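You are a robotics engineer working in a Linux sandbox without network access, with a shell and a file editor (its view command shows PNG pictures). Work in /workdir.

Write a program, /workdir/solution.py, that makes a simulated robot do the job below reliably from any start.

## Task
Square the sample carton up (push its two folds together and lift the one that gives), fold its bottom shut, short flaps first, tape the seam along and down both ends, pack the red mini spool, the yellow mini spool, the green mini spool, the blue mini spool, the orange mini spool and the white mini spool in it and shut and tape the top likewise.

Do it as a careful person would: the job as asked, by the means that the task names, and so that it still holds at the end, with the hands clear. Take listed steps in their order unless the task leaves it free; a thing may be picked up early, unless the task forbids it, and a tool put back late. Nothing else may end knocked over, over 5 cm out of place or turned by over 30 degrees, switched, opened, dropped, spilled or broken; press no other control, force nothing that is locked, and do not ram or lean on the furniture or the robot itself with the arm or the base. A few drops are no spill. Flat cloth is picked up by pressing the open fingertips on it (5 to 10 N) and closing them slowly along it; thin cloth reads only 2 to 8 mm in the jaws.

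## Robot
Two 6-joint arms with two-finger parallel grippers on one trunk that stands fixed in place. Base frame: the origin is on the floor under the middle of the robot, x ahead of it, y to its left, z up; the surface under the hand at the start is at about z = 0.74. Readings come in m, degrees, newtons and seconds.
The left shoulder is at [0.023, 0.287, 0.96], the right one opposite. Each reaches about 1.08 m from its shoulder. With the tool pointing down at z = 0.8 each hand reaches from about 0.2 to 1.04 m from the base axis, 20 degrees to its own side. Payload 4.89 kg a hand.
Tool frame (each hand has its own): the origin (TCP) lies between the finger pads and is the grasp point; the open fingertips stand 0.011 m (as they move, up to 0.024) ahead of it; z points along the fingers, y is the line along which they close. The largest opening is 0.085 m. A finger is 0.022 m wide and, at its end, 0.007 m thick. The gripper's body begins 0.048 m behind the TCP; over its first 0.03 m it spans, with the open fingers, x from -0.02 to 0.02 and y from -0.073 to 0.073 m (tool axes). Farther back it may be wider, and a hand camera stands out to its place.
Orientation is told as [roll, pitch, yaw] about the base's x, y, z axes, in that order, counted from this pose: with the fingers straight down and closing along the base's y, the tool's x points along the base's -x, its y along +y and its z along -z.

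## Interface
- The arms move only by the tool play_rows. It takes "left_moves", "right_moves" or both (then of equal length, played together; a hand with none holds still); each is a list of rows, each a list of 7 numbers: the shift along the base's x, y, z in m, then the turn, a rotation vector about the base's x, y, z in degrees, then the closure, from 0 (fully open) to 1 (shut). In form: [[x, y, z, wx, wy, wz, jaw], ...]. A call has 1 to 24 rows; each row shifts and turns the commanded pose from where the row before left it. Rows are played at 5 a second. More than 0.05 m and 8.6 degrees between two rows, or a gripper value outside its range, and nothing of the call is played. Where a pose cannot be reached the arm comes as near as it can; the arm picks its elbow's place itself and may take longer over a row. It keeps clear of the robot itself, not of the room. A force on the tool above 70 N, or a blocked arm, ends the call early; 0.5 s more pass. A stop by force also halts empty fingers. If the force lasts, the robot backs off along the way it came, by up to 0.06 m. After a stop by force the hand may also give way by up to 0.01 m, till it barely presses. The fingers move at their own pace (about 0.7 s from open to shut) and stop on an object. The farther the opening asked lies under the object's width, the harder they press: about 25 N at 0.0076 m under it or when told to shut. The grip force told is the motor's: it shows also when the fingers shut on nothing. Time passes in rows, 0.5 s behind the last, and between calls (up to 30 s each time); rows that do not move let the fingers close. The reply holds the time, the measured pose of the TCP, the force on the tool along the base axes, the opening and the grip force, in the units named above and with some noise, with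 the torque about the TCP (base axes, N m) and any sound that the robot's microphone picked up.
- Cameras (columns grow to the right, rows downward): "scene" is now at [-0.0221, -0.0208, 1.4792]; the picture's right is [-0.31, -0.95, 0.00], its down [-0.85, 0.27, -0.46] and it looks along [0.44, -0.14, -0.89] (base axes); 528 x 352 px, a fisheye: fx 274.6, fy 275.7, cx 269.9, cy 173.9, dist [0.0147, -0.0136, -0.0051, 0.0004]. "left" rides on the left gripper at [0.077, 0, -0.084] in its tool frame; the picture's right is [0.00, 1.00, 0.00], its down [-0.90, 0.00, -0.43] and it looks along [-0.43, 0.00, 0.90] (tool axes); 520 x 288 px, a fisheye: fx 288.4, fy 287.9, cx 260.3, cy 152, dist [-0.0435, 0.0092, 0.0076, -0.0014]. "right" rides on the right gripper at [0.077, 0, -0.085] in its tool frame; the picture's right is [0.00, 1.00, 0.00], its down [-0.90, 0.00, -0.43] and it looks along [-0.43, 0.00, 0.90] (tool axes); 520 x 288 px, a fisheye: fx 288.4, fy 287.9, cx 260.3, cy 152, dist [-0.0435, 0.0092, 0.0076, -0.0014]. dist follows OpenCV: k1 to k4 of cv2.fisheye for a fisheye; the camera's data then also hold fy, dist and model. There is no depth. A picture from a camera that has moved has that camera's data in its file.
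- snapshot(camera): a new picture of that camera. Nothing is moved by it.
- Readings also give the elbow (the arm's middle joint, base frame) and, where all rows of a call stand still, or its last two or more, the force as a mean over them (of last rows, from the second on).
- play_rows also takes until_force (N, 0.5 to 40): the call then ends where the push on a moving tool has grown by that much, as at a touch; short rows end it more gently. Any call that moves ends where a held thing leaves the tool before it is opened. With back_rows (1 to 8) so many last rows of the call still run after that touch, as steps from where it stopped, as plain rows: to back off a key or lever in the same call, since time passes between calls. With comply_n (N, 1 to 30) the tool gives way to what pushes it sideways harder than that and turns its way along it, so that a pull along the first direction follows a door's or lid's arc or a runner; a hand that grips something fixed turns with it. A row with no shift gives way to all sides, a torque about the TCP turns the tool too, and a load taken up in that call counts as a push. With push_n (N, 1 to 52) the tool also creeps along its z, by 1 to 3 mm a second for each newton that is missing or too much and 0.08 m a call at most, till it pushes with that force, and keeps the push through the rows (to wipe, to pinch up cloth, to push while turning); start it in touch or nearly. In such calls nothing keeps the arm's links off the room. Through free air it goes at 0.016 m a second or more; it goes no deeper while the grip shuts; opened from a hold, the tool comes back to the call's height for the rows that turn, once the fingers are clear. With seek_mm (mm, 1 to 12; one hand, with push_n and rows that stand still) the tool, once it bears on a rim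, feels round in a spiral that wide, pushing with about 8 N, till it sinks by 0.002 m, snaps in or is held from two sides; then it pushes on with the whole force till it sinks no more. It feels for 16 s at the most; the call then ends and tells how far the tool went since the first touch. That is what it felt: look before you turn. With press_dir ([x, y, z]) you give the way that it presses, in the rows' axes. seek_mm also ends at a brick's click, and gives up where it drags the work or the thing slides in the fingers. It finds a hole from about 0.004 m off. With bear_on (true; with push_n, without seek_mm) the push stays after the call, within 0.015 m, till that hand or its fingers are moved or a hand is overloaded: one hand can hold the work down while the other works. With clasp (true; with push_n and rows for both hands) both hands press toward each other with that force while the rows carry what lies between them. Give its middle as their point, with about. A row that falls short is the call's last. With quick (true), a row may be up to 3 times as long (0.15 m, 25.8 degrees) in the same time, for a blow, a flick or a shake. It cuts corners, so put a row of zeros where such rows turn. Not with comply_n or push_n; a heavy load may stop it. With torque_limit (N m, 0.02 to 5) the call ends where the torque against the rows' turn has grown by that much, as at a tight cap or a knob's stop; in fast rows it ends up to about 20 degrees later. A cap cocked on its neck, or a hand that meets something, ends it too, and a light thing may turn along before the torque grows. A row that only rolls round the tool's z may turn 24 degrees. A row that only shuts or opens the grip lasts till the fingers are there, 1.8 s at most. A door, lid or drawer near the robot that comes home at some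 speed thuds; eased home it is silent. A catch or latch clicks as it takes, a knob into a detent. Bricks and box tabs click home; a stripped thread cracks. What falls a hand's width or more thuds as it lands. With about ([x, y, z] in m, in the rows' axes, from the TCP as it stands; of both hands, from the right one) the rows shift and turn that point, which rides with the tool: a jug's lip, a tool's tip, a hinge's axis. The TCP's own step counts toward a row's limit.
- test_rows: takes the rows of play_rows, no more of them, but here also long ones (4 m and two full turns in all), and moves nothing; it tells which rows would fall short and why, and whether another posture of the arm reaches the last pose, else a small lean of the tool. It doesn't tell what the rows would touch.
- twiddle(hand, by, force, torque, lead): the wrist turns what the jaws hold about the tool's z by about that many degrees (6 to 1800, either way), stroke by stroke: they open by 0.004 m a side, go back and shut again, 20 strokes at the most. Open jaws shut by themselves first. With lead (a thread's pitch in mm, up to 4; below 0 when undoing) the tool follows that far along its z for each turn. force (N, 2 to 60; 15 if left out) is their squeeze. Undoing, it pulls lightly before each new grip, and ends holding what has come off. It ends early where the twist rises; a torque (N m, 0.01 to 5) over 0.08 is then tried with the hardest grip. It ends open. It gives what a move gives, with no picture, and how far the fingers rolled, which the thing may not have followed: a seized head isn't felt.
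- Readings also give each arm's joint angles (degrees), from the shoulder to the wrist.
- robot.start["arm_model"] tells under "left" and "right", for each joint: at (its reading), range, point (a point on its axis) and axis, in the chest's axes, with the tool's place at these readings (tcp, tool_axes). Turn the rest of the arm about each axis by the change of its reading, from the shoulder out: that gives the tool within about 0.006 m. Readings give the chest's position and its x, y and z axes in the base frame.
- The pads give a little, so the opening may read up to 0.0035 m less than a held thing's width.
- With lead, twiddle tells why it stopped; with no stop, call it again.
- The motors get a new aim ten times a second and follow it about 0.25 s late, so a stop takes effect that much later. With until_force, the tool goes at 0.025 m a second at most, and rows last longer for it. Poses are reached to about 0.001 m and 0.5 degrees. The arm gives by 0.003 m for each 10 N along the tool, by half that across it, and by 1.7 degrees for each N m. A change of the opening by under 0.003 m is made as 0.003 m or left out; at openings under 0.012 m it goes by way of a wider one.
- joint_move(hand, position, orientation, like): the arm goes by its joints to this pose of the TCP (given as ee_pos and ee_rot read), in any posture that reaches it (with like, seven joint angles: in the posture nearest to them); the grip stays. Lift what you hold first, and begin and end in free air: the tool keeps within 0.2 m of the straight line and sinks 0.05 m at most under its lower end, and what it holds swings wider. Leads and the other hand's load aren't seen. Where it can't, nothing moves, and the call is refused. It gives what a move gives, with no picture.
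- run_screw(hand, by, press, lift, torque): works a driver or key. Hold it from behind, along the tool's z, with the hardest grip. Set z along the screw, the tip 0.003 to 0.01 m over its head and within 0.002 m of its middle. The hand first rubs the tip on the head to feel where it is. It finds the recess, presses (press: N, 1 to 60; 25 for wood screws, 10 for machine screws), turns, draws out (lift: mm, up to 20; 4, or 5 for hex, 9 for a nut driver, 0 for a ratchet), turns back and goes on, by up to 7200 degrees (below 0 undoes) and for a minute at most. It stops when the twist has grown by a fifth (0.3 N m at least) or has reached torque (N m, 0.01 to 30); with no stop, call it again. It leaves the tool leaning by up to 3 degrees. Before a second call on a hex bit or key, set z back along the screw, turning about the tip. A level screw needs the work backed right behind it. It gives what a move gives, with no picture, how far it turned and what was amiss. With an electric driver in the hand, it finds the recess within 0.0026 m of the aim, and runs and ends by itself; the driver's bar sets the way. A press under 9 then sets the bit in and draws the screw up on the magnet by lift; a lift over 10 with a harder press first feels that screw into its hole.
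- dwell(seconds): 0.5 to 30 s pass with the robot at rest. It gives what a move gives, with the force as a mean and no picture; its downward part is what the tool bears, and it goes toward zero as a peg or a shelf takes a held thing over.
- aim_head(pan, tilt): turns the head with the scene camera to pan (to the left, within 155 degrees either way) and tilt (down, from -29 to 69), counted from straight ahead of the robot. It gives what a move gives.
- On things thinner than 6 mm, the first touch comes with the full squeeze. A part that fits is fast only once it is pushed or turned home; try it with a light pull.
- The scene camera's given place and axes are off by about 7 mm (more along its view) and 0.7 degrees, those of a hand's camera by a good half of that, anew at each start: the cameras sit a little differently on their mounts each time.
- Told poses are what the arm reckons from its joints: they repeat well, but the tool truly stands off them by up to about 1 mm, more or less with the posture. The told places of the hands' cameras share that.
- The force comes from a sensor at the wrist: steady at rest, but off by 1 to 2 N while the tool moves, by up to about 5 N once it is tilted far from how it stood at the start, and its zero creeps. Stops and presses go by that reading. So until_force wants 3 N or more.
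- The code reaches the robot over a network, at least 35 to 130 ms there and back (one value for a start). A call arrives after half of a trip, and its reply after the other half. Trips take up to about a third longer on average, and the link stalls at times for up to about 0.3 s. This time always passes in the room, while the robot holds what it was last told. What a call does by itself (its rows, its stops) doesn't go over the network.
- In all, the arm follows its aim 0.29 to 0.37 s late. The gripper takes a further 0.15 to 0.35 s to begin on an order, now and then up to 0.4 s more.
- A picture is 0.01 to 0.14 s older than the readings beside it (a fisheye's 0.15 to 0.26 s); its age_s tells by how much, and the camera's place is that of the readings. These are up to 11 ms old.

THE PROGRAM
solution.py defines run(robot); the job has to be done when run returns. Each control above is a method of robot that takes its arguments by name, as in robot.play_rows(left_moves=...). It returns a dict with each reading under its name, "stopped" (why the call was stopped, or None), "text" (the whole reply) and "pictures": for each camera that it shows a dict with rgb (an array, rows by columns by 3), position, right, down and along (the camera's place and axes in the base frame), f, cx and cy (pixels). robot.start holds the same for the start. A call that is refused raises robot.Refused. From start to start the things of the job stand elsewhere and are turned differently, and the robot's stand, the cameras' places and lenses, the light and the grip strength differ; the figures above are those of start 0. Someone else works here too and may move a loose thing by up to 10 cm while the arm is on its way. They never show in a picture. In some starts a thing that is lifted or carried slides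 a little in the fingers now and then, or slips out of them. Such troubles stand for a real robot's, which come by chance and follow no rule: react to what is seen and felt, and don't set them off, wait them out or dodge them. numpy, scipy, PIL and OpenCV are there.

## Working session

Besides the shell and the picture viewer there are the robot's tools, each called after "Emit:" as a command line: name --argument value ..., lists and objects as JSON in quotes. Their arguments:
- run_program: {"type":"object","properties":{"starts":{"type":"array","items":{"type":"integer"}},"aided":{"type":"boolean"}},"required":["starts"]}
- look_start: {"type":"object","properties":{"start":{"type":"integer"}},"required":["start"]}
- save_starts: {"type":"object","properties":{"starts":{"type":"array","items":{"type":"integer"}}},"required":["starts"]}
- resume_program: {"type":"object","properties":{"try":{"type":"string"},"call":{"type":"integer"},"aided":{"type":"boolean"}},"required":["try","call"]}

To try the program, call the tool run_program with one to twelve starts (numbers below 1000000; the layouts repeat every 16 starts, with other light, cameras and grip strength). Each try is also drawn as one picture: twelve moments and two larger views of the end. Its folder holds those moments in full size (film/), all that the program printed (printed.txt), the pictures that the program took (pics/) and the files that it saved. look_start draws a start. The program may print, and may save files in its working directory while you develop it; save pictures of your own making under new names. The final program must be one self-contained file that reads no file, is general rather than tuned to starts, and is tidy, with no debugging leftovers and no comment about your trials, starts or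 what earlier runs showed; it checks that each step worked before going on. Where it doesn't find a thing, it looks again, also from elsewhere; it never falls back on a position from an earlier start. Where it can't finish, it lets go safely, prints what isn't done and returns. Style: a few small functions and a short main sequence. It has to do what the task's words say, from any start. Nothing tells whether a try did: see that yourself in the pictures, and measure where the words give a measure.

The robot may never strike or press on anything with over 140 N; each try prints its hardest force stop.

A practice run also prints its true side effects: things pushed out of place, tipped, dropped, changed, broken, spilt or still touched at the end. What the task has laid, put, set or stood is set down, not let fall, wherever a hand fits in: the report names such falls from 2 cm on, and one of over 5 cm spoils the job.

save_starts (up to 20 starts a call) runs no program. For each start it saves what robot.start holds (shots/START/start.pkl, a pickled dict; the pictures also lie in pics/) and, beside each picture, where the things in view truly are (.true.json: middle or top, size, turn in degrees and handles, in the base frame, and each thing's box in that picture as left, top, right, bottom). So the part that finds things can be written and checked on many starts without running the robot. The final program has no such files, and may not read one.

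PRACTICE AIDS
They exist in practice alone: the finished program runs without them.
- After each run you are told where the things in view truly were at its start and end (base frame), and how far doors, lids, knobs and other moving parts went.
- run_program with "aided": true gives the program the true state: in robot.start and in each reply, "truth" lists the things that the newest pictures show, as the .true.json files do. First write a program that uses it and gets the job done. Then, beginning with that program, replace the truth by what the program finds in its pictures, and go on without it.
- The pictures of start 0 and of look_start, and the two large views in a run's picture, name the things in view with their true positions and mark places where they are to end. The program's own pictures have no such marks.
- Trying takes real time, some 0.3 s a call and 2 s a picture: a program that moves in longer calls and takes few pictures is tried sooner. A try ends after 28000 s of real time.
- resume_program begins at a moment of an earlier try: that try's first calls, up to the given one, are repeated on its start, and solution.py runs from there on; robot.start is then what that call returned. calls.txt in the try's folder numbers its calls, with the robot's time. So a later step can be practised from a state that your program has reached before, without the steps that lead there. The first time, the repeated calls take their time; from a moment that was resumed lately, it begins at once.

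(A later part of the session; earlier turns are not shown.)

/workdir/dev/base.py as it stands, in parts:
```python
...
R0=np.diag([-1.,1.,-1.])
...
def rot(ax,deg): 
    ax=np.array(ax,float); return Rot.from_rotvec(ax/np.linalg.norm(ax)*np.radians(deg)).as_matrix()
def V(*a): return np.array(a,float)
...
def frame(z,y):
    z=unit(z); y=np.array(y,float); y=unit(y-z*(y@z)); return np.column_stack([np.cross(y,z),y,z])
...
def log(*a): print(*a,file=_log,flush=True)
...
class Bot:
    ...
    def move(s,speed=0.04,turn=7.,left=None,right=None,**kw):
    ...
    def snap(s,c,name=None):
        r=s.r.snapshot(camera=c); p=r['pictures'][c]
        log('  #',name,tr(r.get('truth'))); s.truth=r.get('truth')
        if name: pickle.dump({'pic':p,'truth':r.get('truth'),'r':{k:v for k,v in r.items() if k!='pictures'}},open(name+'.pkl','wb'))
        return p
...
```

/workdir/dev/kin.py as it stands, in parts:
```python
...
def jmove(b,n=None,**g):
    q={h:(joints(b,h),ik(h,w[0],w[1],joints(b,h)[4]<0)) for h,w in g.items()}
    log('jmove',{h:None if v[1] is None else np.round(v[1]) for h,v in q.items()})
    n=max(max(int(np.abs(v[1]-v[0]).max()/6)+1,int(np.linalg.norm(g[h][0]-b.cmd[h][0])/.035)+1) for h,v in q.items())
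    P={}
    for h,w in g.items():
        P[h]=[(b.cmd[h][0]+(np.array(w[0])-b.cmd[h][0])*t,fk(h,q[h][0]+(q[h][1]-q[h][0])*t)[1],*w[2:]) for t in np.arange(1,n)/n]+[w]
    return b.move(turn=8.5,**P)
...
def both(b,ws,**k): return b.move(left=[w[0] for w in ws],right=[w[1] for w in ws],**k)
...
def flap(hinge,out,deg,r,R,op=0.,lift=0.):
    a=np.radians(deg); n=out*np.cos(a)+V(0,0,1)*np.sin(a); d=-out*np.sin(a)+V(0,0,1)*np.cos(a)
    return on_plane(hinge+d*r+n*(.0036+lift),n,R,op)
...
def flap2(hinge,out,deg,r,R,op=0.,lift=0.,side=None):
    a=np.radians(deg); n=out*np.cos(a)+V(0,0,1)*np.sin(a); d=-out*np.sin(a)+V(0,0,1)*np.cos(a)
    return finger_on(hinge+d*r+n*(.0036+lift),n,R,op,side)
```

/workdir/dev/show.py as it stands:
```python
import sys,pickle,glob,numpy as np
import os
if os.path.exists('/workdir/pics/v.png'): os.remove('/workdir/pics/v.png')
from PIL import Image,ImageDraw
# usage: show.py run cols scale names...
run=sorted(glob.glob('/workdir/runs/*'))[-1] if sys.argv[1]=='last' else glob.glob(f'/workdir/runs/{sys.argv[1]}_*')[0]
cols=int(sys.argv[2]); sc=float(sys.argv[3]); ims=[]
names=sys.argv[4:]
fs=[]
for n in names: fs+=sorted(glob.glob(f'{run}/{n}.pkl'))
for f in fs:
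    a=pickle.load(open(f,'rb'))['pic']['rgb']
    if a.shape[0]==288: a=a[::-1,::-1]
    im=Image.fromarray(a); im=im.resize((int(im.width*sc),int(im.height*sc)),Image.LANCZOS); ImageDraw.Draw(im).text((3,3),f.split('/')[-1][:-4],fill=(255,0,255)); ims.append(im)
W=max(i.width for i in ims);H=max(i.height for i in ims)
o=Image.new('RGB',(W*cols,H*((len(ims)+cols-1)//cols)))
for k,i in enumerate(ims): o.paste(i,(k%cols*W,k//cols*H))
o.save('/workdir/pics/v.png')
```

Emit:
resume_program --try "runs/016_start8" --call 38 --aided true

```text
start 8: the program ran to its end; ended at 93 s after 20 calls; force stops 1, the hardest at 78 N; side effects: none; picture: runs/018_start8/film.png
truly, at the start (base frame, m): sample carton middle [0.725, -0.215, 0.742], turned -90.0 degrees; mini spool middle [0.602, 0.102, 0.759], turned 5.0 degrees; sample carton inside top [0.68, -0.215, 0.828], turned -90.0 degrees; mini spool middle [0.677, 0.169, 0.759], turned 82.0 degrees; mini spool middle [0.834, 0.042, 0.759], turned -109.0 degrees; mini spool middle [0.819, 0.137, 0.759], turned 52.0 degrees; mini spool middle [0.919, -0.021, 0.759], turned -143.0 degrees; mini spool middle [0.903, 0.124, 0.759], turned -7.0 degrees; sample carton left bottom flap middle [0.635, -0.18, 0.749], turned to 0.0 degrees (shut 90.0, open 0.0); sample carton front bottom flap middle [0.631, -0.215, 0.742], turned to 0.0 degrees (shut 90.0, open 0.0); sample carton left wall middle [0.725, -0.18, 0.749], turned to 2.0 degrees (shut 90.0, open 0.0); sample carton back bottom flap middle [0.631, -0.385, 0.752], turned to 0.0 degrees (shut 90.0, open 0.0); sample carton back wall middle [0.725, -0.385, 0.752], turned to 178.0 degrees (shut 90.0, open 0.0); sample carton left top flap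 middle [0.815, -0.18, 0.749], turned to 0.0 degrees (shut 90.0, open 0.0); sample carton front top flap middle [0.819, -0.215, 0.742], turned to 0.0 degrees (shut 90.0, open 0.0); sample carton back top flap middle [0.819, -0.385, 0.752], turned to 0.0 degrees (shut 90.0, open 0.0)
truly, at the end (base frame, m): sample carton middle [0.68, -0.187, 0.876], turned -134.0 degrees; mini spool middle [0.602, 0.102, 0.759], turned 5.0 degrees; sample carton inside top [0.742, -0.248, 0.921], turned -134.0 degrees; mini spool middle [0.677, 0.169, 0.759], turned 82.0 degrees; mini spool middle [0.834, 0.042, 0.759], turned -109.0 degrees; mini spool middle [0.819, 0.137, 0.759], turned 52.0 degrees; mini spool middle [0.919, -0.021, 0.759], turned -143.0 degrees; mini spool middle [0.903, 0.124, 0.759], turned -7.0 degrees; sample carton front bottom flap middle [0.686, -0.192, 0.97], turned to 9.7 degrees (shut 90.0, open 0.0); sample carton left bottom flap middle [0.798, -0.191, 0.934], turned to 75.6 degrees (shut 90.0, open 0.0); sample carton right bottom flap middle [0.686, -0.305, 0.934], turned to 76.0 degrees (shut 90.0, open 0.0); sample carton back bottom flap middle [0.805, -0.309, 0.97], turned to -0.2 degrees (shut 90.0, open 0.0); sample carton left wall middle [0.828, -0.161, 0.876], turned to 90.0 degrees (shut 90.0, open 0.0); sample carton front top flap middle [0.681, -0.187, 0.783], turned to 0.8 degrees (shut 90.0, open 0.0); sample carton right wall middle [0.657, -0.335, 0.876], turned to 90.0 degrees (shut 90.0, open 0.0); sample carton left top flap middle [0.828, -0.16, 0.786], turned to -1.4 degrees (shut 90.0, open 0.0)
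truly, parts that move: sample carton left bottom flap turns from 90 (shut) to 0 (open) degrees: 0 at the start, 0 to 88.4 on the way, 75.6 at the end; sample carton front bottom flap turns from 90 (shut) to 0 (open) degrees: 0 at the start, -0.5 to 45.7 on the way, 9.7 at the end; sample carton left wall turns from 90 (shut) to 0 (open) degrees: 2 at the start, 2 to 92.1 on the way, 90 at the end; sample carton back bottom flap turns from 90 (shut) to 0 (open) degrees: 0 at the start, -3.3 to 9.9 on the way, -0.2 at the end; sample carton back wall turns from 90 (shut) to 0 (open) degrees: 178 at the start, 87.9 to 178 on the way, 90 at the end; sample carton left top flap turns from 90 (shut) to 0 (open) degrees: 0 at the start, -1.4 to 0 on the way, -1.4 at the end; sample carton front top flap turns from 90 (shut) to 0 (open) degrees: 0 at the start, -2.3 to 8.3 on the way, 0.8 at the end; sample carton back top flap turns from 90 (shut) to 0 (open) degrees: 0 at the start, 0 to 1.9 on the way, 1.9 at the end
```

```bash
cd /workdir; cat $(ls -d runs/*|tail -1)/log.txt | cut -c1-200; python3 dev/show.py last 2 1.3 a0 a1 a2 a3
```

```text
state from /workdir/runs/016_start8/state.pkl
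l 60.0 [ 0.6746 -0.0655  1.005 ] e [ 0.6 -0.6 -0.1] [0.  0.1 0. ] F [-1.3, -0.5, -1.2] M [-0.03, 0.03, 0.04] op 0.0851 
r 60.0 [ 0.6743 -0.3951  1.0555] e [0.3 0.  0.4] [-0.3 -0.  -0.3] F [0.7, -2.9, 0.7] M [0.23, 0.02, -0.03] op 0.0851 
jmove {'left': array([ 17.,  32.,  81., 126.,  52., -69.]), 'right': array([-4., 28., 66., 79., 91., -4.])}
l 64.7 [ 0.6759 -0.0577  1.0054] e [ 0.9  0.2 -0.6] [0.  0.  0.1] F [-1.1, -1.4, -1.4] M [0.05, -0.1, 0.02] op 0.0 
r 64.7 [ 0.6932 -0.3362  1.0476] e [ 0.5 -0.1 -0.5] [-0.2  0.1 -0.2] F [-0.2, 0.0, 0.3] M [0.02, -0.05, -0.03] op 0.0851 
r 66.0 [ 0.6937 -0.3365  0.9977] e [ 1.  -0.4 -0.4] [-0.2  0.1 -0.1] F [-0.4, -0.1, 0.1] M [0.03, -0.07, -0.02] op 0.0851 
l 71.2 [ 0.6763 -0.1401  0.9509] e [1.3 0.5 1.8] [-0.1 -0.1 -0. ] F [-0.2, -0.3, 1.9] M [-0.01, -0.09, 0.05] op 0.0 
r 71.2 [ 0.695  -0.2315  0.9419] e [ 2.3 -1.5  7.3] [-0.3 -1.6 -0.7] F [-0.2, -5.3, 15.8] M [0.0, -0.87, -0.35] op 0.0851 
  # a0 Kw=88 lw=92 rw=92 carton[0.589, -0.229, 0.876] y-87.0 t90 Kbf=-0 lbf=88 rbf=87 fbf=-0 Ktf=1 ltf=0
l 73.9 [ 0.5671 -0.1293  1.01  ] e [ 0.7  0.6 -0. ] [-0.1  0.1 -0.1] F [-0.7, -1.6, -1.4] M [0.07, -0.04, 0.01] op 0.0 
l 76.5 [ 0.6519 -0.1292  0.9826] e [1.5 0.7 4.7] [-0.4 -0.1 -0.1] F [-3.6, -1.2, 7.3] M [-0.12, -0.09, 0.01] op 0.0 
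  # a1 Kw=88 lw=92 rw=92 carton[0.62, -0.216, 0.876] y-94.0 t90 Kbf=-1 lbf=87 rbf=92 fbf=46 Ktf=2 ftf=-2
l 80.0 [ 0.6587 -0.1296  0.9581] e [0.9 0.3 0.1] [-0.1 -0.2  0.1] F [-3.0, -0.7, -0.8] M [-0.02, -0.2, 0.1] op 0.0 
r 80.0 [ 0.7986 -0.2738  1.021 ] e [ 1.7 -3.8 18.9] [-3.2 -1.4 -0.4] F [-0.7, -8.7, 37.2] M [-1.62, -0.3, -0.09] op 0.0868 
STOP stopped in row 15 (right hand): the force on the tool passed its limit
r 83.5 [ 0.7296 -0.2791  1.0158] e [0. 0. 0.] [0. 0. 0.] F [2.2, -0.4, 9.4] M [-0.53, -0.17, 0.13] op 0.086 
  # a2 Kw=90 lw=90 rw=90 carton[0.636, -0.187, 0.876] y-124.0 t91 Kbf=10 lbf=76 rbf=76 fbf=10 ltf=-1 ftf=8
l 86.5 [ 0.6739 -0.1312  0.9646] e [-0.9  7.1  2.9] [-0.2 -1.1  1.3] F [-0.9, -0.8, -1.9] M [-0.06, -0.07, 0.02] op 0.0848 
l 87.9 [ 0.6738 -0.1311  0.9521] e [-1.   7.2  2.4] [-0.2 -1.1  1.3] F [-1.0, -1.3, -1.2] M [0.05, -0.09, 0.05] op 0.0848 
l 88.9 [ 0.6736 -0.1311  0.9482] e [-1.2  7.2  2.5] [-0.2 -1.1  1.3] F [-1.3, -1.1, -1.4] M [0.03, -0.11, 0.07] op 0.0848 
l 90.0 [ 0.6737 -0.131   0.9463] e [-1.1  7.3  2.6] [-0.2 -1.1  1.3] F [-1.5, -0.6, -1.1] M [0.0, -0.14, 0.08] op 0.0848 
l 91.0 [ 0.6738 -0.131   0.9443] e [-1.   7.3  2.6] [-0.2 -1.1  1.3] F [-0.9, -1.1, -1.6] M [0.01, -0.07, 0.04] op 0.0848 
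r 92.3 [ 0.6978 -0.27    1.0904] e [ 0.1  0.  -3.2] [ 1.7  0.5 -0.5] F [-0.1, -0.4, 0.0] M [0.08, 0.0, -0.03] op 0.0851 
  # a3 Kw=90 lw=90 rw=90 carton[0.68, -0.187, 0.876] y-134.0 t90 Kbf=-0 lbf=76 rbf=76 fbf=10 ltf=-1 rtf=1 ftf=1
  # a4 Kw=90 lw=90 rw=90 carton[0.68, -0.187, 0.876] y-134.0 t90 Kbf=-0 lbf=76 rbf=76 fbf=10 ltf=-1 rtf=1 ftf=1
  # a5 lw=90 rw=90 carton[0.68, -0.187, 0.876] y-134.0 t90 Kbf=-0 lbf=76 rbf=76 fbf=10 ltf=-1 ftf=1
```

View /workdir/pics/v.png

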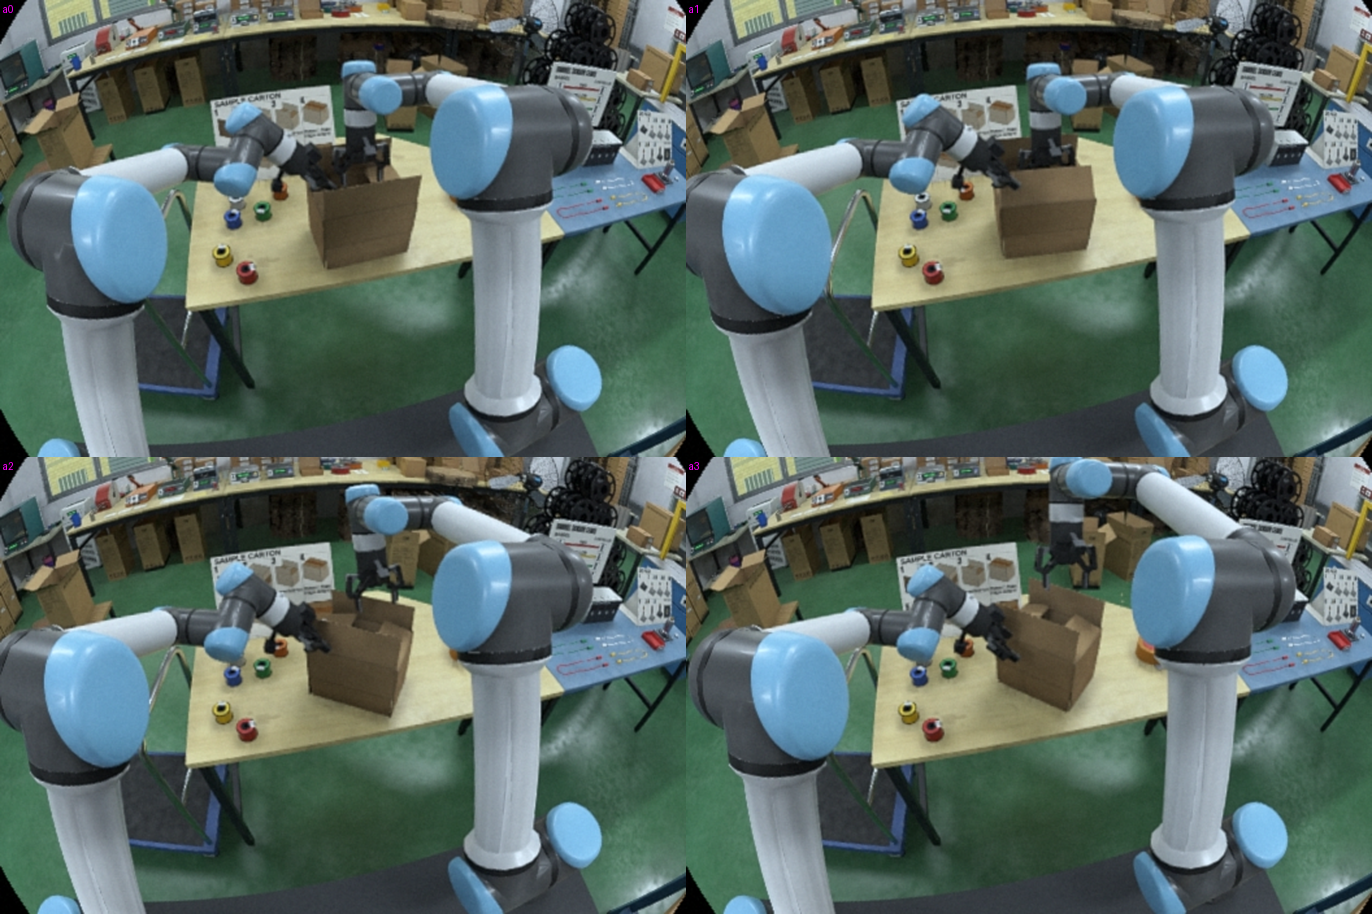

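```bash
cd /workdir
cat > dev/e8.py <<'E'
def run(robot):
    b=Bot(robot)
    c=V(.675,-.23,.876); U=V(0,1,0); W=V(1,0,0); Z=V(0,0,1)
    RL=rot(W,-40)@frame(-Z,W); RR=rot(U,15)@R0
    def SL(a,lift=0): return flap2(c+U*.12+Z*.047,U,a,np.interp(a,[0,45,90],[.075,.066,.045]),RL,0,lift)
    def SR(a,lift=0): return flap2(c-U*.12+Z*.047,-U,a,np.interp(a,[0,45,90],[.075,.07,.074]),RR,.085,lift,-U)
    up=lambda w,d:(w[0]+Z*d,*w[1:])
    b.move(left=(b.cmd['left'][0]+Z*.13,None),right=(b.cmd['right'][0]+Z*.18,None))
    jmove(b,left=SL(0,.025),right=up(SR(0,.025),.05))
    b.move(right=SR(0,.025))
    A=[(a,a) for a in range(0,46,9)]+[(a,45) for a in range(54,95,10)]+[(94,a) for a in range(54,95,10)]
    both(b,[(SL(l),SR(r)) for l,r in A],speed=.012); b.snap('scene','a0')
    sp=lambda a:np.interp(a,[0,50,90],[.076,.058,.055])
    def LL(a,lift=0,op=0.,r=None): return flap2(c-W*.085+Z*.051+U*.07,-W,a,r or sp(a),RL,op,lift,-W)
    def LR(a,lift=0): return flap2(c+W*.085+Z*.051-U*.04,W,a,sp(a),RR,.085,lift)
    b.move(left=[up(SL(94),.11),up(LL(0,.02),.04),LL(0,.02)])
    b.move(left=[LL(a) for a in range(0,31,10)],speed=.008); b.snap('scene','b0')
    b.move(left=[LL(a) for a in range(40,61,10)],speed=.008); b.snap('scene','a1')
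    b.move(right=[up(SR(94),.12),up(LR(0,.02),.045),LR(0,.02)],left=[LL(65),LL(80),LL(92)])
    b.move(left=up(LL(92),-.003)); b.snap('scene','b1')
    b.move(right=[LR(a) for a in range(0,91,10)],speed=.01); b.snap('scene','a2')
    b.move(left=[LL(86,0,0,.07)]+[up(LL(90,0,.085,.039),.016)]*5)
    for d in(.004,0,-.002,-.004): b.move(left=up(LL(90,0,.085,.039),d),speed=.005)
    b.move(right=up(LR(90),.15)); b.snap('scene','a3'); b.snap('left','a4'); b.snap('right','a5')
E
cat dev/base.py dev/kin.py dev/e8.py > solution.py
```

```text
(no output)
```

Emit:
resume_program --try "runs/016_start8" --call 38 --aided true

```text
start 8: the program ran to its end; ended at 96 s after 25 calls; force stops 1, the hardest at 76 N; side effects: sample carton front bottom is still touched; picture: runs/019_start8/film.png
truly, at the start (base frame, m): sample carton middle [0.725, -0.215, 0.742], turned -90.0 degrees; mini spool middle [0.602, 0.102, 0.759], turned 5.0 degrees; sample carton inside top [0.68, -0.215, 0.828], turned -90.0 degrees; mini spool middle [0.677, 0.169, 0.759], turned 82.0 degrees; mini spool middle [0.834, 0.042, 0.759], turned -109.0 degrees; mini spool middle [0.819, 0.137, 0.759], turned 52.0 degrees; mini spool middle [0.919, -0.021, 0.759], turned -143.0 degrees; mini spool middle [0.903, 0.124, 0.759], turned -7.0 degrees; sample carton left bottom flap middle [0.635, -0.18, 0.749], turned to 0.0 degrees (shut 90.0, open 0.0); sample carton front bottom flap middle [0.631, -0.215, 0.742], turned to 0.0 degrees (shut 90.0, open 0.0); sample carton left wall middle [0.725, -0.18, 0.749], turned to 2.0 degrees (shut 90.0, open 0.0); sample carton back bottom flap middle [0.631, -0.385, 0.752], turned to 0.0 degrees (shut 90.0, open 0.0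); sample carton back wall middle [0.725, -0.385, 0.752], turned to 178.0 degrees (shut 90.0, open 0.0); sample carton left top flap middle [0.815, -0.18, 0.749], turned to 0.0 degrees (shut 90.0, open 0.0); sample carton front top flap middle [0.819, -0.215, 0.742], turned to 0.0 degrees (shut 90.0, open 0.0); sample carton back top flap middle [0.819, -0.385, 0.752], turned to 0.0 degrees (shut 90.0, open 0.0)
truly, at the end (base frame, m): sample carton middle [0.682, -0.183, 0.876], turned -150.0 degrees; mini spool middle [0.602, 0.102, 0.759], turned 5.0 degrees; sample carton inside top [0.725, -0.259, 0.921], turned -150.0 degrees; mini spool middle [0.677, 0.169, 0.759], turned 82.0 degrees; mini spool middle [0.834, 0.042, 0.759], turned -109.0 degrees; mini spool middle [0.819, 0.137, 0.759], turned 52.0 degrees; mini spool middle [0.919, -0.021, 0.759], turned -143.0 degrees; mini spool middle [0.903, 0.124, 0.759], turned -7.0 degrees; sample carton front bottom flap middle [0.685, -0.188, 0.97], turned to 7.3 degrees (shut 90.0, open 0.0); sample carton left bottom flap middle [0.796, -0.219, 0.937], turned to 71.3 degrees (shut 90.0, open 0.0); sample carton back bottom flap middle [0.768, -0.334, 0.97], turned to 0.3 degrees (shut 90.0, open 0.0); sample carton right bottom flap middle [0.655, -0.299, 0.937], turned to 71.5 degrees (shut 90.0, open 0.0); sample carton front top flap middle [0.682, -0.183, 0.783], turned to -0.0 degrees (shut 90.0, open 0.0); sample carton left wall middle [0.831, -0.199, 0.876], turned to 89.9 degrees (shut 90.0, open 0.0); sample carton right wall middle [0.619, -0.319, 0.876], turned to 89.9 degrees (shut 90.0, open 0.0); sample carton back wall middle [0.768, -0.334, 0.876], turned to 90.1 degrees (shut 90.0, open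 0.0)
truly, parts that move: sample carton left bottom flap turns from 90 (shut) to 0 (open) degrees: 0 at the start, 0 to 91.2 on the way, 71.3 at the end; sample carton front bottom flap turns from 90 (shut) to 0 (open) degrees: 0 at the start, 0 to 38.6 on the way, 7.3 at the end; sample carton left wall turns from 90 (shut) to 0 (open) degrees: 2 at the start, 2 to 92.1 on the way, 89.9 at the end; sample carton back bottom flap turns from 90 (shut) to 0 (open) degrees: 0 at the start, 0 to 7.5 on the way, 0.3 at the end; sample carton back wall turns from 90 (shut) to 0 (open) degrees: 178 at the start, 87.9 to 178 on the way, 90.1 at the end; sample carton left top flap turns from 90 (shut) to 0 (open) degrees: 0 at the start, -1.4 to 0 on the way, -1.4 at the end; sample carton front top flap turns from 90 (shut) to 0 (open) degrees: 0 at the start, -2.2 to 10.4 on the way, -0 at the end; sample carton back top flap turns from 90 (shut) to 0 (open) degrees: 0 at the start, -13.8 to 4.5 on the way, -9.2 at the end
```

```bash
cd /workdir; cat $(ls -d runs/*|tail -1)/log.txt | cut -c1-200 | tail -n +8; python3 dev/show.py last 3 1 a0 a1 a2 a3 a4 a5
```

```text
l 72.9 [ 0.6766 -0.1405  0.95  ] e [1.6 0.1 0.9] [-0.  -0.1 -0.1] F [-1.6, -1.5, -1.2] M [0.1, -0.14, 0.11] op 0.0 
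r 72.9 [ 0.6785 -0.2306  0.9369] e [ 0.8 -0.6  2.3] [-0.1 -0.1  0.1] F [-0.4, -2.2, 5.6] M [-0.06, -0.07, 0.02] op 0.0857 
  # a0 Kw=91 lw=89 rw=89 carton[0.588, -0.227, 0.876] y-90.0 t90 Kbf=0 lbf=91 rbf=91 fbf=0 Ktf=1 ltf=-0
l 75.5 [ 0.5673 -0.1445  1.0225] e [0.9 0.4 1.5] [-0.  -0.2 -0.2] F [-0.9, -1.3, -1.3] M [0.04, -0.07, 0.04] op 0.0 
l 78.1 [ 0.6181 -0.1445  1.0095] e [0.9 0.4 3.1] [-0.1 -0.1 -0.2] F [-5.9, -1.0, 3.5] M [0.02, -0.08, 0.04] op 0.0 
  # b0 Kw=88 lw=92 rw=92 carton[0.606, -0.222, 0.876] y-96.0 t90 Kbf=0 lbf=91 rbf=91 fbf=15 Ktf=4 ftf=-2
l 80.2 [ 0.6377 -0.1447  0.9889] e [0.5 0.2 5.4] [-0.3 -0.3 -0.3] F [-5.1, -1.9, 5.9] M [-0.04, -0.13, 0.04] op 0.0 
  # a1 Kw=88 lw=92 rw=92 carton[0.607, -0.222, 0.876] y-96.0 t90 Kbf=0 lbf=91 rbf=91 fbf=39 Ktf=4 ftf=-2
l 83.0 [ 0.6498 -0.1444  0.9555] e [1.2 0.5 1.6] [-0.  -0.2 -0.1] F [-1.2, -0.7, -1.1] M [0.01, -0.1, 0.06] op 0.0 
r 83.0 [ 0.7975 -0.272   1.0206] e [ 0.6 -2.   7.5] [-1.  -0.2  0.1] F [-1.5, -3.9, 13.1] M [-0.6, 0.01, -0.01] op 0.086 
l 84.0 [ 0.6496 -0.1439  0.9523] e [1.  1.  1.4] [-0.  -0.3 -0. ] F [-1.8, -0.7, -0.5] M [0.04, -0.13, 0.06] op 0.0 
  # b1 Kw=88 lw=92 rw=92 carton[0.643, -0.219, 0.876] y-114.0 t90 Kbf=1 lbf=71 rbf=87 fbf=13 Ktf=2 ltf=-0 rtf=0 ftf=-1
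STOP stopped in row 14 (right hand): the force on the tool passed its limit
r 87.5 [ 0.7368 -0.2802  1.0148] e [0. 0. 0.] [0. 0. 0.] F [1.9, -1.6, 9.7] M [-0.44, -0.09, 0.11] op 0.0857 
  # a2 Kw=90 lw=90 rw=90 carton[0.625, -0.198, 0.875] y-129.0 t90 Kbf=7 lbf=71 rbf=72 fbf=7 Ktf=-12 ltf=-1 ftf=10
l 89.6 [ 0.6731 -0.1438  0.9611] e [-1.7  9.5 -0.6] [0.7 0.2 0.7] F [-5.4, 4.1, -3.7] M [-0.07, 0.04, 0.15] op 0.0843 
l 91.0 [ 0.6742 -0.1439  0.9536] e [-0.6  9.4  3.9] [ 0.5 -0.5  0.7] F [-4.9, 5.0, 4.3] M [-0.06, -0.28, 0.23] op 0.084 
l 92.0 [ 0.6738 -0.1438  0.9498] e [-1.   9.5  4.1] [ 0.4 -0.6  0.7] F [-4.8, 4.4, 4.0] M [-0.01, -0.28, 0.22] op 0.084 
l 93.1 [ 0.6743 -0.1437  0.9483] e [-0.5  9.6  4.6] [ 0.4 -0.8  0.8] F [-6.0, 5.5, 5.2] M [-0.04, -0.37, 0.28] op 0.0837 
l 94.1 [ 0.6739 -0.1433  0.9456] e [-0.9 10.   3.9] [ 0.5 -0.7  0.9] F [-6.1, 5.3, 4.8] M [0.0, -0.37, 0.3] op 0.0837 
r 95.5 [ 0.7068 -0.2694  1.0905] e [-0.9  0.6 -3.1] [ 1.7  0.1 -0.4] F [0.3, 0.3, -0.2] M [-0.02, 0.04, -0.01] op 0.0851 
  # a3 Kw=90 lw=90 rw=90 carton[0.682, -0.183, 0.876] y-150.0 t90 Kbf=0 lbf=71 rbf=72 fbf=7 ltf=-1 ftf=-0
  # a4 Kw=90 lw=90 rw=90 carton[0.682, -0.183, 0.876] y-150.0 t90 Kbf=0 lbf=71 rbf=72 fbf=7 ltf=-1 ftf=-0
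  # a5 Kw=90 lw=90 rw=90 carton[0.682, -0.183, 0.876] y-150.0 t90 Kbf=0 lbf=71 rbf=72 fbf=7 ftf=-0
```

View /workdir/pics/v.png

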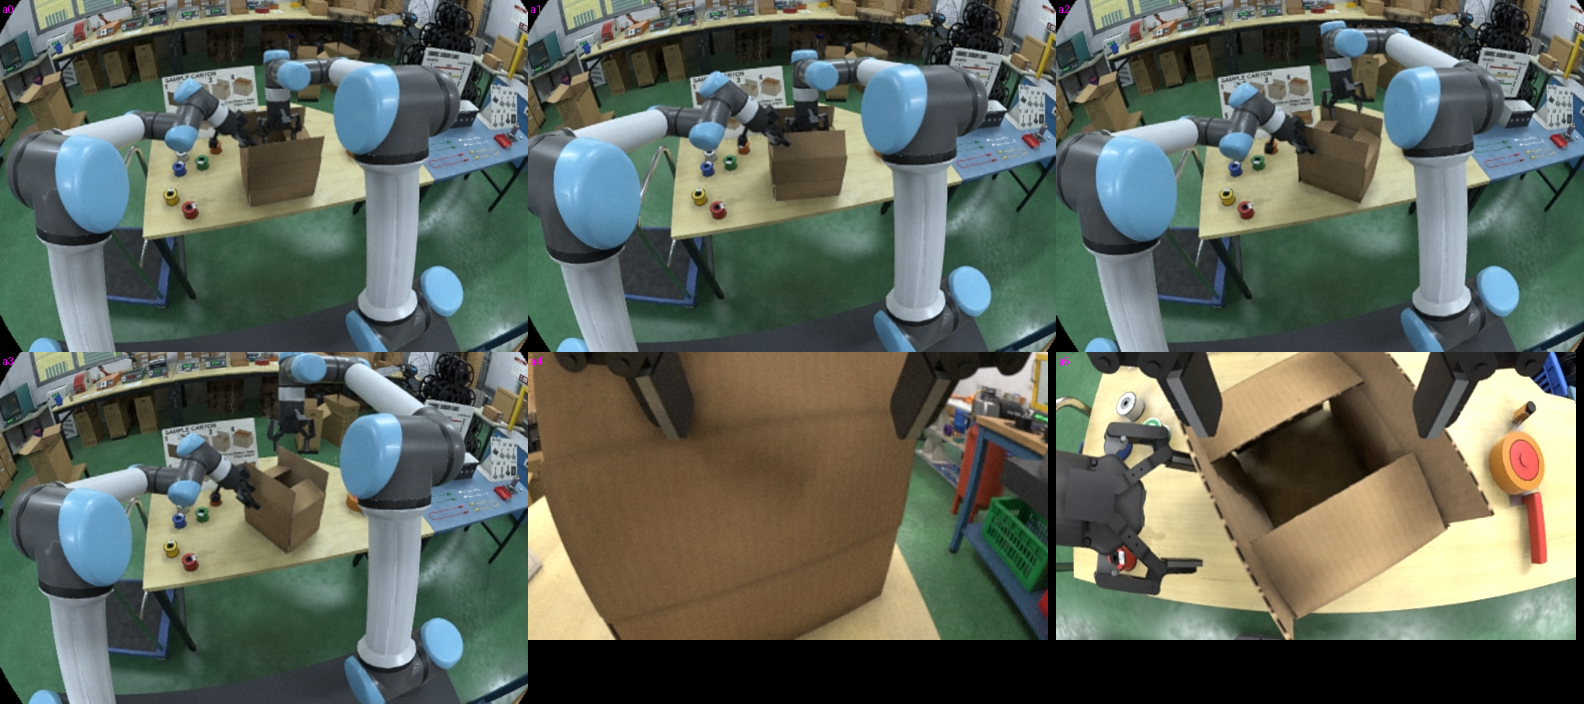

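```bash
cd /workdir
cat > dev/e9.py <<'E'
def run(robot):
    b=Bot(robot)
    c=V(.675,-.23,.876); U=V(0,1,0); W=V(1,0,0); Z=V(0,0,1)
    def S(a,lift=0): return [flap(c+s*U*.12+Z*.047,s*U,a,np.interp(a,[0,90,130,160],[.07,.06,.045,.025]),rot((1,0,0),-s*np.interp(a,[90,130,150],[30,20,5]))@frame((0,0,-1),(s,0,0)),0,lift) for s in(1,-1)]
    both(b,[S(0,.025)])
    for a in(0,4,8,12,20,30,45,60,75,90): both(b,[S(a)],speed=.006)
    both(b,[S(a) for a in range(100,131,10)],speed=.012); b.snap('scene','a0')
    for i in range(3):
        r=robot.dwell(seconds=10); log(r['left_ft_force'],r['right_ft_force'])
    both(b,[S(a) for a in range(120,39,-10)],speed=.012); b.snap('scene','a1')
    both(b,[S(a) for a in range(50,131,10)],speed=.012)
    for a in(136,142,148,154,160):
        both(b,[S(a)],speed=.004); b.snap('scene','b1')
        if b.last['left_ft_force'][2]>10: break
    both(b,[S(a) for a in range(130,39,-10)],speed=.012); b.snap('scene','a2')
E
cat dev/base.py dev/kin.py dev/e9.py > solution.py
```

```text
(no output)
```

Emit:
resume_program --try "runs/016_start8" --call 38 --aided true

```text
start 8: the program ran to its end; ended at 123 s after 31 calls; force stops 0; side effects: none; picture: runs/020_start8/film.png
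truly, at the start (base frame, m): sample carton middle [0.725, -0.215, 0.742], turned -90.0 degrees; mini spool middle [0.602, 0.102, 0.759], turned 5.0 degrees; sample carton inside top [0.68, -0.215, 0.828], turned -90.0 degrees; mini spool middle [0.677, 0.169, 0.759], turned 82.0 degrees; mini spool middle [0.834, 0.042, 0.759], turned -109.0 degrees; mini spool middle [0.819, 0.137, 0.759], turned 52.0 degrees; mini spool middle [0.919, -0.021, 0.759], turned -143.0 degrees; mini spool middle [0.903, 0.124, 0.759], turned -7.0 degrees; sample carton left bottom flap middle [0.635, -0.18, 0.749], turned to 0.0 degrees (shut 90.0, open 0.0); sample carton front bottom flap middle [0.631, -0.215, 0.742], turned to 0.0 degrees (shut 90.0, open 0.0); sample carton left wall middle [0.725, -0.18, 0.749], turned to 2.0 degrees (shut 90.0, open 0.0); sample carton back bottom flap middle [0.631, -0.385, 0.752], turned to 0.0 degrees (shut 90.0, open 0.0); sample carton back wall middle [0.725, -0.385, 0.752], turned to 178.0 degrees (shut 90.0, open 0.0); sample carton left top flap middle [0.815, -0.18, 0.749], turned to 0.0 degrees (shut 90.0, open 0.0); sample carton front top flap middle [0.819, -0.215, 0.742], turned to 0.0 degrees (shut 90.0, open 0.0); sample carton back top flap middle [0.819, -0.385, 0.752], turned to 0.0 degrees (shut 90.0, open 0.0)
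truly, at the end (base frame, m): sample carton middle [0.588, -0.226, 0.876], turned -90.0 degrees; mini spool middle [0.602, 0.102, 0.759], turned 5.0 degrees; sample carton inside top [0.675, -0.226, 0.921], turned -90.0 degrees; mini spool middle [0.677, 0.169, 0.759], turned 82.0 degrees; mini spool middle [0.834, 0.042, 0.759], turned -109.0 degrees; mini spool middle [0.819, 0.137, 0.759], turned 52.0 degrees; mini spool middle [0.919, -0.021, 0.759], turned -143.0 degrees; mini spool middle [0.903, 0.124, 0.759], turned -7.0 degrees; sample carton left bottom flap middle [0.674, -0.148, 0.929], turned to 82.1 degrees (shut 90.0, open 0.0); sample carton right bottom flap middle [0.676, -0.306, 0.925], turned to 88.1 degrees (shut 90.0, open 0.0); sample carton right wall middle [0.675, -0.349, 0.876], turned to 88.7 degrees (shut 90.0, open 0.0); sample carton left wall middle [0.675, -0.106, 0.876], turned to 88.7 degrees (shut 90.0, open 0.0); sample carton front bottom flap middle [0.588, -0.226, 0.97], turned to 0.0 degrees (shut 90.0, open 0.0); sample carton back bottom flap middle [0.762, -0.229, 0.97], turned to 0.1 degrees (shut 90.0, open 0.0); sample carton back wall middle [0.762, -0.229, 0.876], turned to 91.3 degrees (shut 90.0, open 0.0); sample carton right top flap middle [0.675, -0.349, 0.787], turned to -0.0 degrees (shut 90.0, open 0.0)
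truly, parts that move: sample carton left bottom flap turns from 90 (shut) to 0 (open) degrees: 0 at the start, 0 to 141.1 on the way, 82.1 at the end; sample carton front bottom flap turns from 90 (shut) to 0 (open) degrees: 0 at the start, 0 to 0 on the way, 0 at the end; sample carton left wall turns from 90 (shut) to 0 (open) degrees: 2 at the start, 2 to 89.5 on the way, 88.7 at the end; sample carton back bottom flap turns from 90 (shut) to 0 (open) degrees: 0 at the start, 0 to 0.1 on the way, 0.1 at the end; sample carton back wall turns from 90 (shut) to 0 (open) degrees: 178 at the start, 90.5 to 178 on the way, 91.3 at the end; sample carton left top flap turns from 90 (shut) to 0 (open) degrees: 0 at the start, 0 to 0 on the way, 0 at the end; sample carton front top flap turns from 90 (shut) to 0 (open) degrees: 0 at the start, 0 to 0.2 on the way, 0.1 at the end; sample carton back top flap turns from 90 (shut) to 0 (open) degrees: 0 at the start, 0 to 1.4 on the way, 1.3 at the end
```

```bash
cd /workdir; cat $(ls -d runs/*|tail -1)/log.txt | grep -v '^r' | sed 's/ M .*op/ op/' | cut -c1-200
```

```text
state from /workdir/runs/016_start8/state.pkl
l 60.2 [ 0.6762 -0.0603  1.014 ] e [ 1.2 -0.2  0.6] [-0.   0.2 -0. ] F [-0.7, -0.8, -1.3] op 0.0 
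l 62.0 [ 0.6759 -0.0853  1.013 ] e [ 0.9 -0.2 -0.4] [0.1 0.2 0.1] F [-0.2, -0.6, -1.0] op 0.0 
l 63.0 [ 0.6755 -0.0904  1.0135] e [ 0.5  0.  -0.1] [0.1 0.2 0. ] F [-0.5, 0.6, -1.6] op 0.0 
l 64.1 [ 0.6755 -0.0952  1.0135] e [0.5 0.5 0. ] [0.1 0.2 0. ] F [-0.4, 1.3, -1.3] op 0.0 
l 65.1 [ 0.6758 -0.1007  1.0133] e [0.8 0.3 0.3] [0.2 0.2 0.1] F [-0.8, 2.2, -1.1] op 0.0 
l 66.3 [ 0.6764 -0.1103  1.0108] e [1.4 1.1 0.1] [0.2 0.2 0.1] F [-0.8, 3.7, -1.1] op 0.0 
l 67.7 [ 0.6761 -0.1227  1.0057] e [1.1 1.  0.1] [0.2 0.2 0.1] F [-0.3, 3.4, -0.5] op 0.0 
l 69.3 [ 0.6759 -0.1389  0.9947] e [0.9 0.8 0.8] [0.1 0.2 0. ] F [-0.5, 3.1, -0.1] op 0.0 
l 70.9 [ 0.6752 -0.1513  0.9797] e [ 0.2 -0.   1.6] [-0.   0.2 -0. ] F [-1.7, 1.5, 1.6] op 0.0 
l 72.3 [ 0.6756 -0.1562  0.9681] e [ 0.6 -0.1  2.6] [-0.1  0.2 -0. ] F [-1.9, -1.2, 3.1] op 0.0 
l 73.8 [ 0.6757 -0.1587  0.9552] e [ 0.7 -0.5  2.7] [-0.2  0.1 -0.1] F [-0.6, -2.3, 2.9] op 0.0 
l 75.4 [ 0.6755 -0.1469  0.9286] e [ 0.5 -2.   2.4] [-0.5 -0.2 -0.2] F [-1.0, -5.2, 2.4] op 0.0 
  # a0 Kw=91 lw=89 rw=89 carton[0.589, -0.225, 0.876] y-90.0 t90 Kbf=0 lbf=119 rbf=125 fbf=0 ltf=0 rtf=-0
[-1.1, -4.7, 1.7] [0.6, 2.4, 2.1]
[-1.2, -4.7, 1.8] [0.6, 2.4, 2.2]
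[-1.2, -4.4, 1.7] [0.8, 2.2, 2.5]
l 110.4 [ 0.6757 -0.1344  0.9989] e [0.7 0.3 0.6] [-0.2  0.3 -0.3] F [-0.8, -1.3, -1.2] op 0.0 
  # a1 Kw=91 lw=89 rw=89 carton[0.588, -0.225, 0.876] y-90.0 t90 Kbf=0 lbf=72 rbf=76 fbf=0 ltf=0 rtf=-0
l 113.5 [ 0.6756 -0.1458  0.9275] e [ 0.6 -0.9  1.3] [-0.3 -0.   0.2] F [-1.0, -4.3, 1.7] op 0.0 
l 114.5 [ 0.6755 -0.1427  0.9266] e [ 0.5 -1.   1.2] [-0.1 -0.1  0. ] F [-0.7, -5.2, 1.6] op 0.0 
  # b1 Kw=91 lw=89 rw=89 carton[0.588, -0.225, 0.876] y-90.0 t90 Kbf=0 lbf=126 rbf=133 fbf=0 ltf=0 rtf=-0
l 115.7 [ 0.6754 -0.1394  0.9259] e [ 0.4 -0.5  0.7] [-0.3 -0.   0. ] F [-0.1, -5.6, 1.8] op 0.0 
  # b1 Kw=91 lw=89 rw=89 carton[0.588, -0.225, 0.876] y-90.0 t90 Kbf=0 lbf=131 rbf=138 fbf=0 ltf=0 rtf=-0
l 117.0 [ 0.6752 -0.1377  0.9266] e [ 0.2 -1.4  1.1] [-0.1  0.  -0.1] F [-0.1, -4.4, 2.7] op 0.0 
  # b1 Kw=91 lw=89 rw=89 carton[0.588, -0.225, 0.876] y-90.0 t90 Kbf=0 lbf=134 rbf=143 fbf=0 ltf=0 rtf=-0
l 118.2 [ 0.6756 -0.135   0.927 ] e [ 0.6 -1.9  0.6] [-0.4  0.1 -0.2] F [-0.8, -6.6, 1.9] op 0.0 
  # b1 Kw=91 lw=89 rw=89 carton[0.588, -0.225, 0.876] y-90.0 t90 Kbf=0 lbf=138 rbf=148 fbf=0 ltf=0 rtf=-0
l 119.3 [ 0.6753 -0.1321  0.9286] e [ 0.3 -2.2  0.8] [-0.4  0.1 -0.2] F [-0.6, -7.5, 1.6] op 0.0 
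  # b1 Kw=91 lw=89 rw=89 carton[0.588, -0.226, 0.876] y-90.0 t90 Kbf=0 lbf=141 rbf=153 fbf=0 ltf=0 rtf=-0
l 123.1 [ 0.6758 -0.1349  0.9984] e [ 0.8 -0.2  0.1] [-0.1  0.1 -0.2] F [-0.4, -0.9, -1.2] op 0.0 
  # a2 Kw=91 lw=89 rw=89 carton[0.588, -0.226, 0.876] y-90.0 t90 Kbf=0 lbf=82 rbf=88 fbf=0 ltf=0 rtf=-0
```

```bash
cd /workdir
cat > dev/e8.py <<'E'
def run(robot):
    b=Bot(robot)
    c=V(.675,-.23,.876); U=V(0,1,0); W=V(1,0,0); Z=V(0,0,1)
    RL=rot(W,-40)@frame(-Z,W); RR=rot(U,15)@R0
    def SL(a,lift=0): return flap2(c+U*.12+Z*.047,U,a,np.interp(a,[0,45,90],[.075,.066,.045]),RL,0,lift)
    def SR(a,lift=0): return flap2(c-U*.12+Z*.047,-U,a,np.interp(a,[0,45,90],[.075,.07,.074]),RR,.085,lift,-U)
    up=lambda w,d:(w[0]+Z*d,*w[1:])
    b.move(left=(b.cmd['left'][0]+Z*.13,None),right=(b.cmd['right'][0]+Z*.18,None))
    jmove(b,left=SL(0,.025),right=up(SR(0,.025),.05))
    b.move(right=SR(0,.025))
    A=[(a,a) for a in range(0,46,9)]+[(a,45) for a in range(54,95,10)]+[(94,a) for a in range(54,95,10)]
    both(b,[(SL(l),SR(r)) for l,r in A],speed=.012); b.snap('scene','a0')
    c=V(.675,-.228,.876)
    sp=lambda a:np.interp(a,[0,50,90],[.076,.06,.055])
    def PL(a,op,back=0):
        T=rot(U,a); return (c-W*.085+Z*.051+U*(.11+back)+T@(Z*.068-W*.0018),T@rot(W,-62)@frame(-Z,W),op)
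    def LL(a,lift=0): return flap2(c-W*.085+Z*.051+U*.07,-W,a,np.interp(a,[20,90],[.065,.039]),RL,.085,lift,-W)
    def LR(a,lift=0): return flap2(c+W*.085+Z*.051-U*np.interp(a,[40,90],[0,.04]),W,a,sp(a),RR,.085,lift)
    b.move(left=[(SL(94)[0]+U*.06+Z*.03,None,.04),PL(0,.04,.05),PL(0,.04)])
    b.move(left=PL(0,0)); b.snap('scene','b0')
    for k in(range(0,21,5),range(25,41,5),range(45,61,5)):
        b.move(left=[PL(a,0) for a in k],speed=.008); b.snap('scene','a1')
    b.move(right=[up(SR(94),.12),up(LR(0,.02),.045),LR(0,.02)])
    b.move(right=[LR(a) for a in range(0,31,10)],speed=.01); b.snap('scene','b2')
    b.move(right=[LR(a) for a in range(40,91,10)]+[up(LR(90),-.005)],speed=.01); b.snap('scene','a2')
    b.move(left=[PL(a,0) for a in range(55,29,-5)]+[PL(30,.02)]*3+[PL(30,.02,.05)],speed=.015);  b.snap('scene','b2')
    w=LL(15,.01)
    b.move(left=[(w[0]+U*.08+Z*.01,*w[1:]),w]+[LL(a) for a in range(20,91,10)],speed=.015)
    for d in(-.002,-.004): b.move(left=up(LL(90),d),speed=.005)
    b.move(right=up(LR(90),.15)); b.snap('scene','a3'); b.snap('left','a4'); b.snap('right','a5')
E
cat dev/base.py dev/kin.py dev/e8.py > solution.py; cat > dev/lg <<'E'
#!/bin/bash
cat $(ls -d /workdir/runs/*|tail -1)/log.txt | sed 's/  */ /g; s/\[ /[/g; s/ \]/]/g; s/0\././g' | cut -c1-${2:-190} | tail -n +${1:-1}
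E
chmod +x dev/lg
```

```text
(no output)
```

Emit:
resume_program --try "runs/016_start8" --call 38 --aided true

```text
start 8: the program ran to its end; ended at 104 s after 29 calls; force stops 0; side effects: sample carton back bottom is still touched; sample carton front bottom is still touched; picture: runs/021_start8/film.png
truly, at the start (base frame, m): sample carton middle [0.725, -0.215, 0.742], turned -90.0 degrees; mini spool middle [0.602, 0.102, 0.759], turned 5.0 degrees; sample carton inside top [0.68, -0.215, 0.828], turned -90.0 degrees; mini spool middle [0.677, 0.169, 0.759], turned 82.0 degrees; mini spool middle [0.834, 0.042, 0.759], turned -109.0 degrees; mini spool middle [0.819, 0.137, 0.759], turned 52.0 degrees; mini spool middle [0.919, -0.021, 0.759], turned -143.0 degrees; mini spool middle [0.903, 0.124, 0.759], turned -7.0 degrees; sample carton left bottom flap middle [0.635, -0.18, 0.749], turned to 0.0 degrees (shut 90.0, open 0.0); sample carton front bottom flap middle [0.631, -0.215, 0.742], turned to 0.0 degrees (shut 90.0, open 0.0); sample carton left wall middle [0.725, -0.18, 0.749], turned to 2.0 degrees (shut 90.0, open 0.0); sample carton back bottom flap middle [0.631, -0.385, 0.752], turned to 0.0 degrees (shut 90.0, open 0.0); sample carton back wall middle [0.725, -0.385, 0.752], turned to 178.0 degrees (shut 90.0, open 0.0); sample carton left top flap middle [0.815, -0.18, 0.749], turned to 0.0 degrees (shut 90.0, open 0.0); sample carton front top flap middle [0.819, -0.215, 0.742], turned to 0.0 degrees (shut 90.0, open 0.0); sample carton back top flap middle [0.819, -0.385, 0.752], turned to 0.0 degrees (shut 90.0, open 0.0)
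truly, at the end (base frame, m): sample carton middle [0.588, -0.226, 0.876], turned -91.0 degrees; mini spool middle [0.602, 0.102, 0.759], turned 5.0 degrees; sample carton inside top [0.674, -0.228, 0.921], turned -91.0 degrees; mini spool middle [0.677, 0.169, 0.759], turned 82.0 degrees; mini spool middle [0.834, 0.042, 0.759], turned -109.0 degrees; mini spool middle [0.819, 0.137, 0.759], turned 52.0 degrees; mini spool middle [0.919, -0.021, 0.759], turned -143.0 degrees; mini spool middle [0.903, 0.124, 0.759], turned -7.0 degrees; sample carton left bottom flap middle [0.674, -0.152, 0.924], turned to 89.6 degrees (shut 90.0, open 0.0); sample carton left wall middle [0.676, -0.109, 0.876], turned to 87.8 degrees (shut 90.0, open 0.0); sample carton front bottom flap middle [0.631, -0.227, 0.932], turned to 83.0 degrees (shut 90.0, open 0.0); sample carton back bottom flap middle [0.718, -0.235, 0.932], turned to 83.8 degrees (shut 90.0, open 0.0); sample carton back wall middle [0.761, -0.235, 0.876], turned to 92.2 degrees (shut 90.0, open 0.0); sample carton right bottom flap middle [0.675, -0.309, 0.924], turned to 89.6 degrees (shut 90.0, open 0.0); sample carton left top flap middle [0.676, -0.109, 0.787], turned to -0.0 degrees (shut 90.0, open 0.0); sample carton front top flap middle [0.588, -0.226, 0.783], turned to 0.5 degrees (shut 90.0, open 0.0)
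truly, parts that move: sample carton left bottom flap turns from 90 (shut) to 0 (open) degrees: 0 at the start, 0 to 91.7 on the way, 89.6 at the end; sample carton front bottom flap turns from 90 (shut) to 0 (open) degrees: 0 at the start, 0 to 84 on the way, 83 at the end; sample carton left wall turns from 90 (shut) to 0 (open) degrees: 2 at the start, 2 to 89.5 on the way, 87.8 at the end; sample carton back bottom flap turns from 90 (shut) to 0 (open) degrees: 0 at the start, 0 to 90 on the way, 83.8 at the end; sample carton back wall turns from 90 (shut) to 0 (open) degrees: 178 at the start, 90.5 to 178 on the way, 92.2 at the end; sample carton left top flap turns from 90 (shut) to 0 (open) degrees: 0 at the start, 0 to 0 on the way, -0 at the end; sample carton front top flap turns from 90 (shut) to 0 (open) degrees: 0 at the start, 0 to 0.5 on the way, 0.5 at the end; sample carton back top flap turns from 90 (shut) to 0 (open) degrees: 0 at the start, 0 to 1.4 on the way, 1 at the end
```

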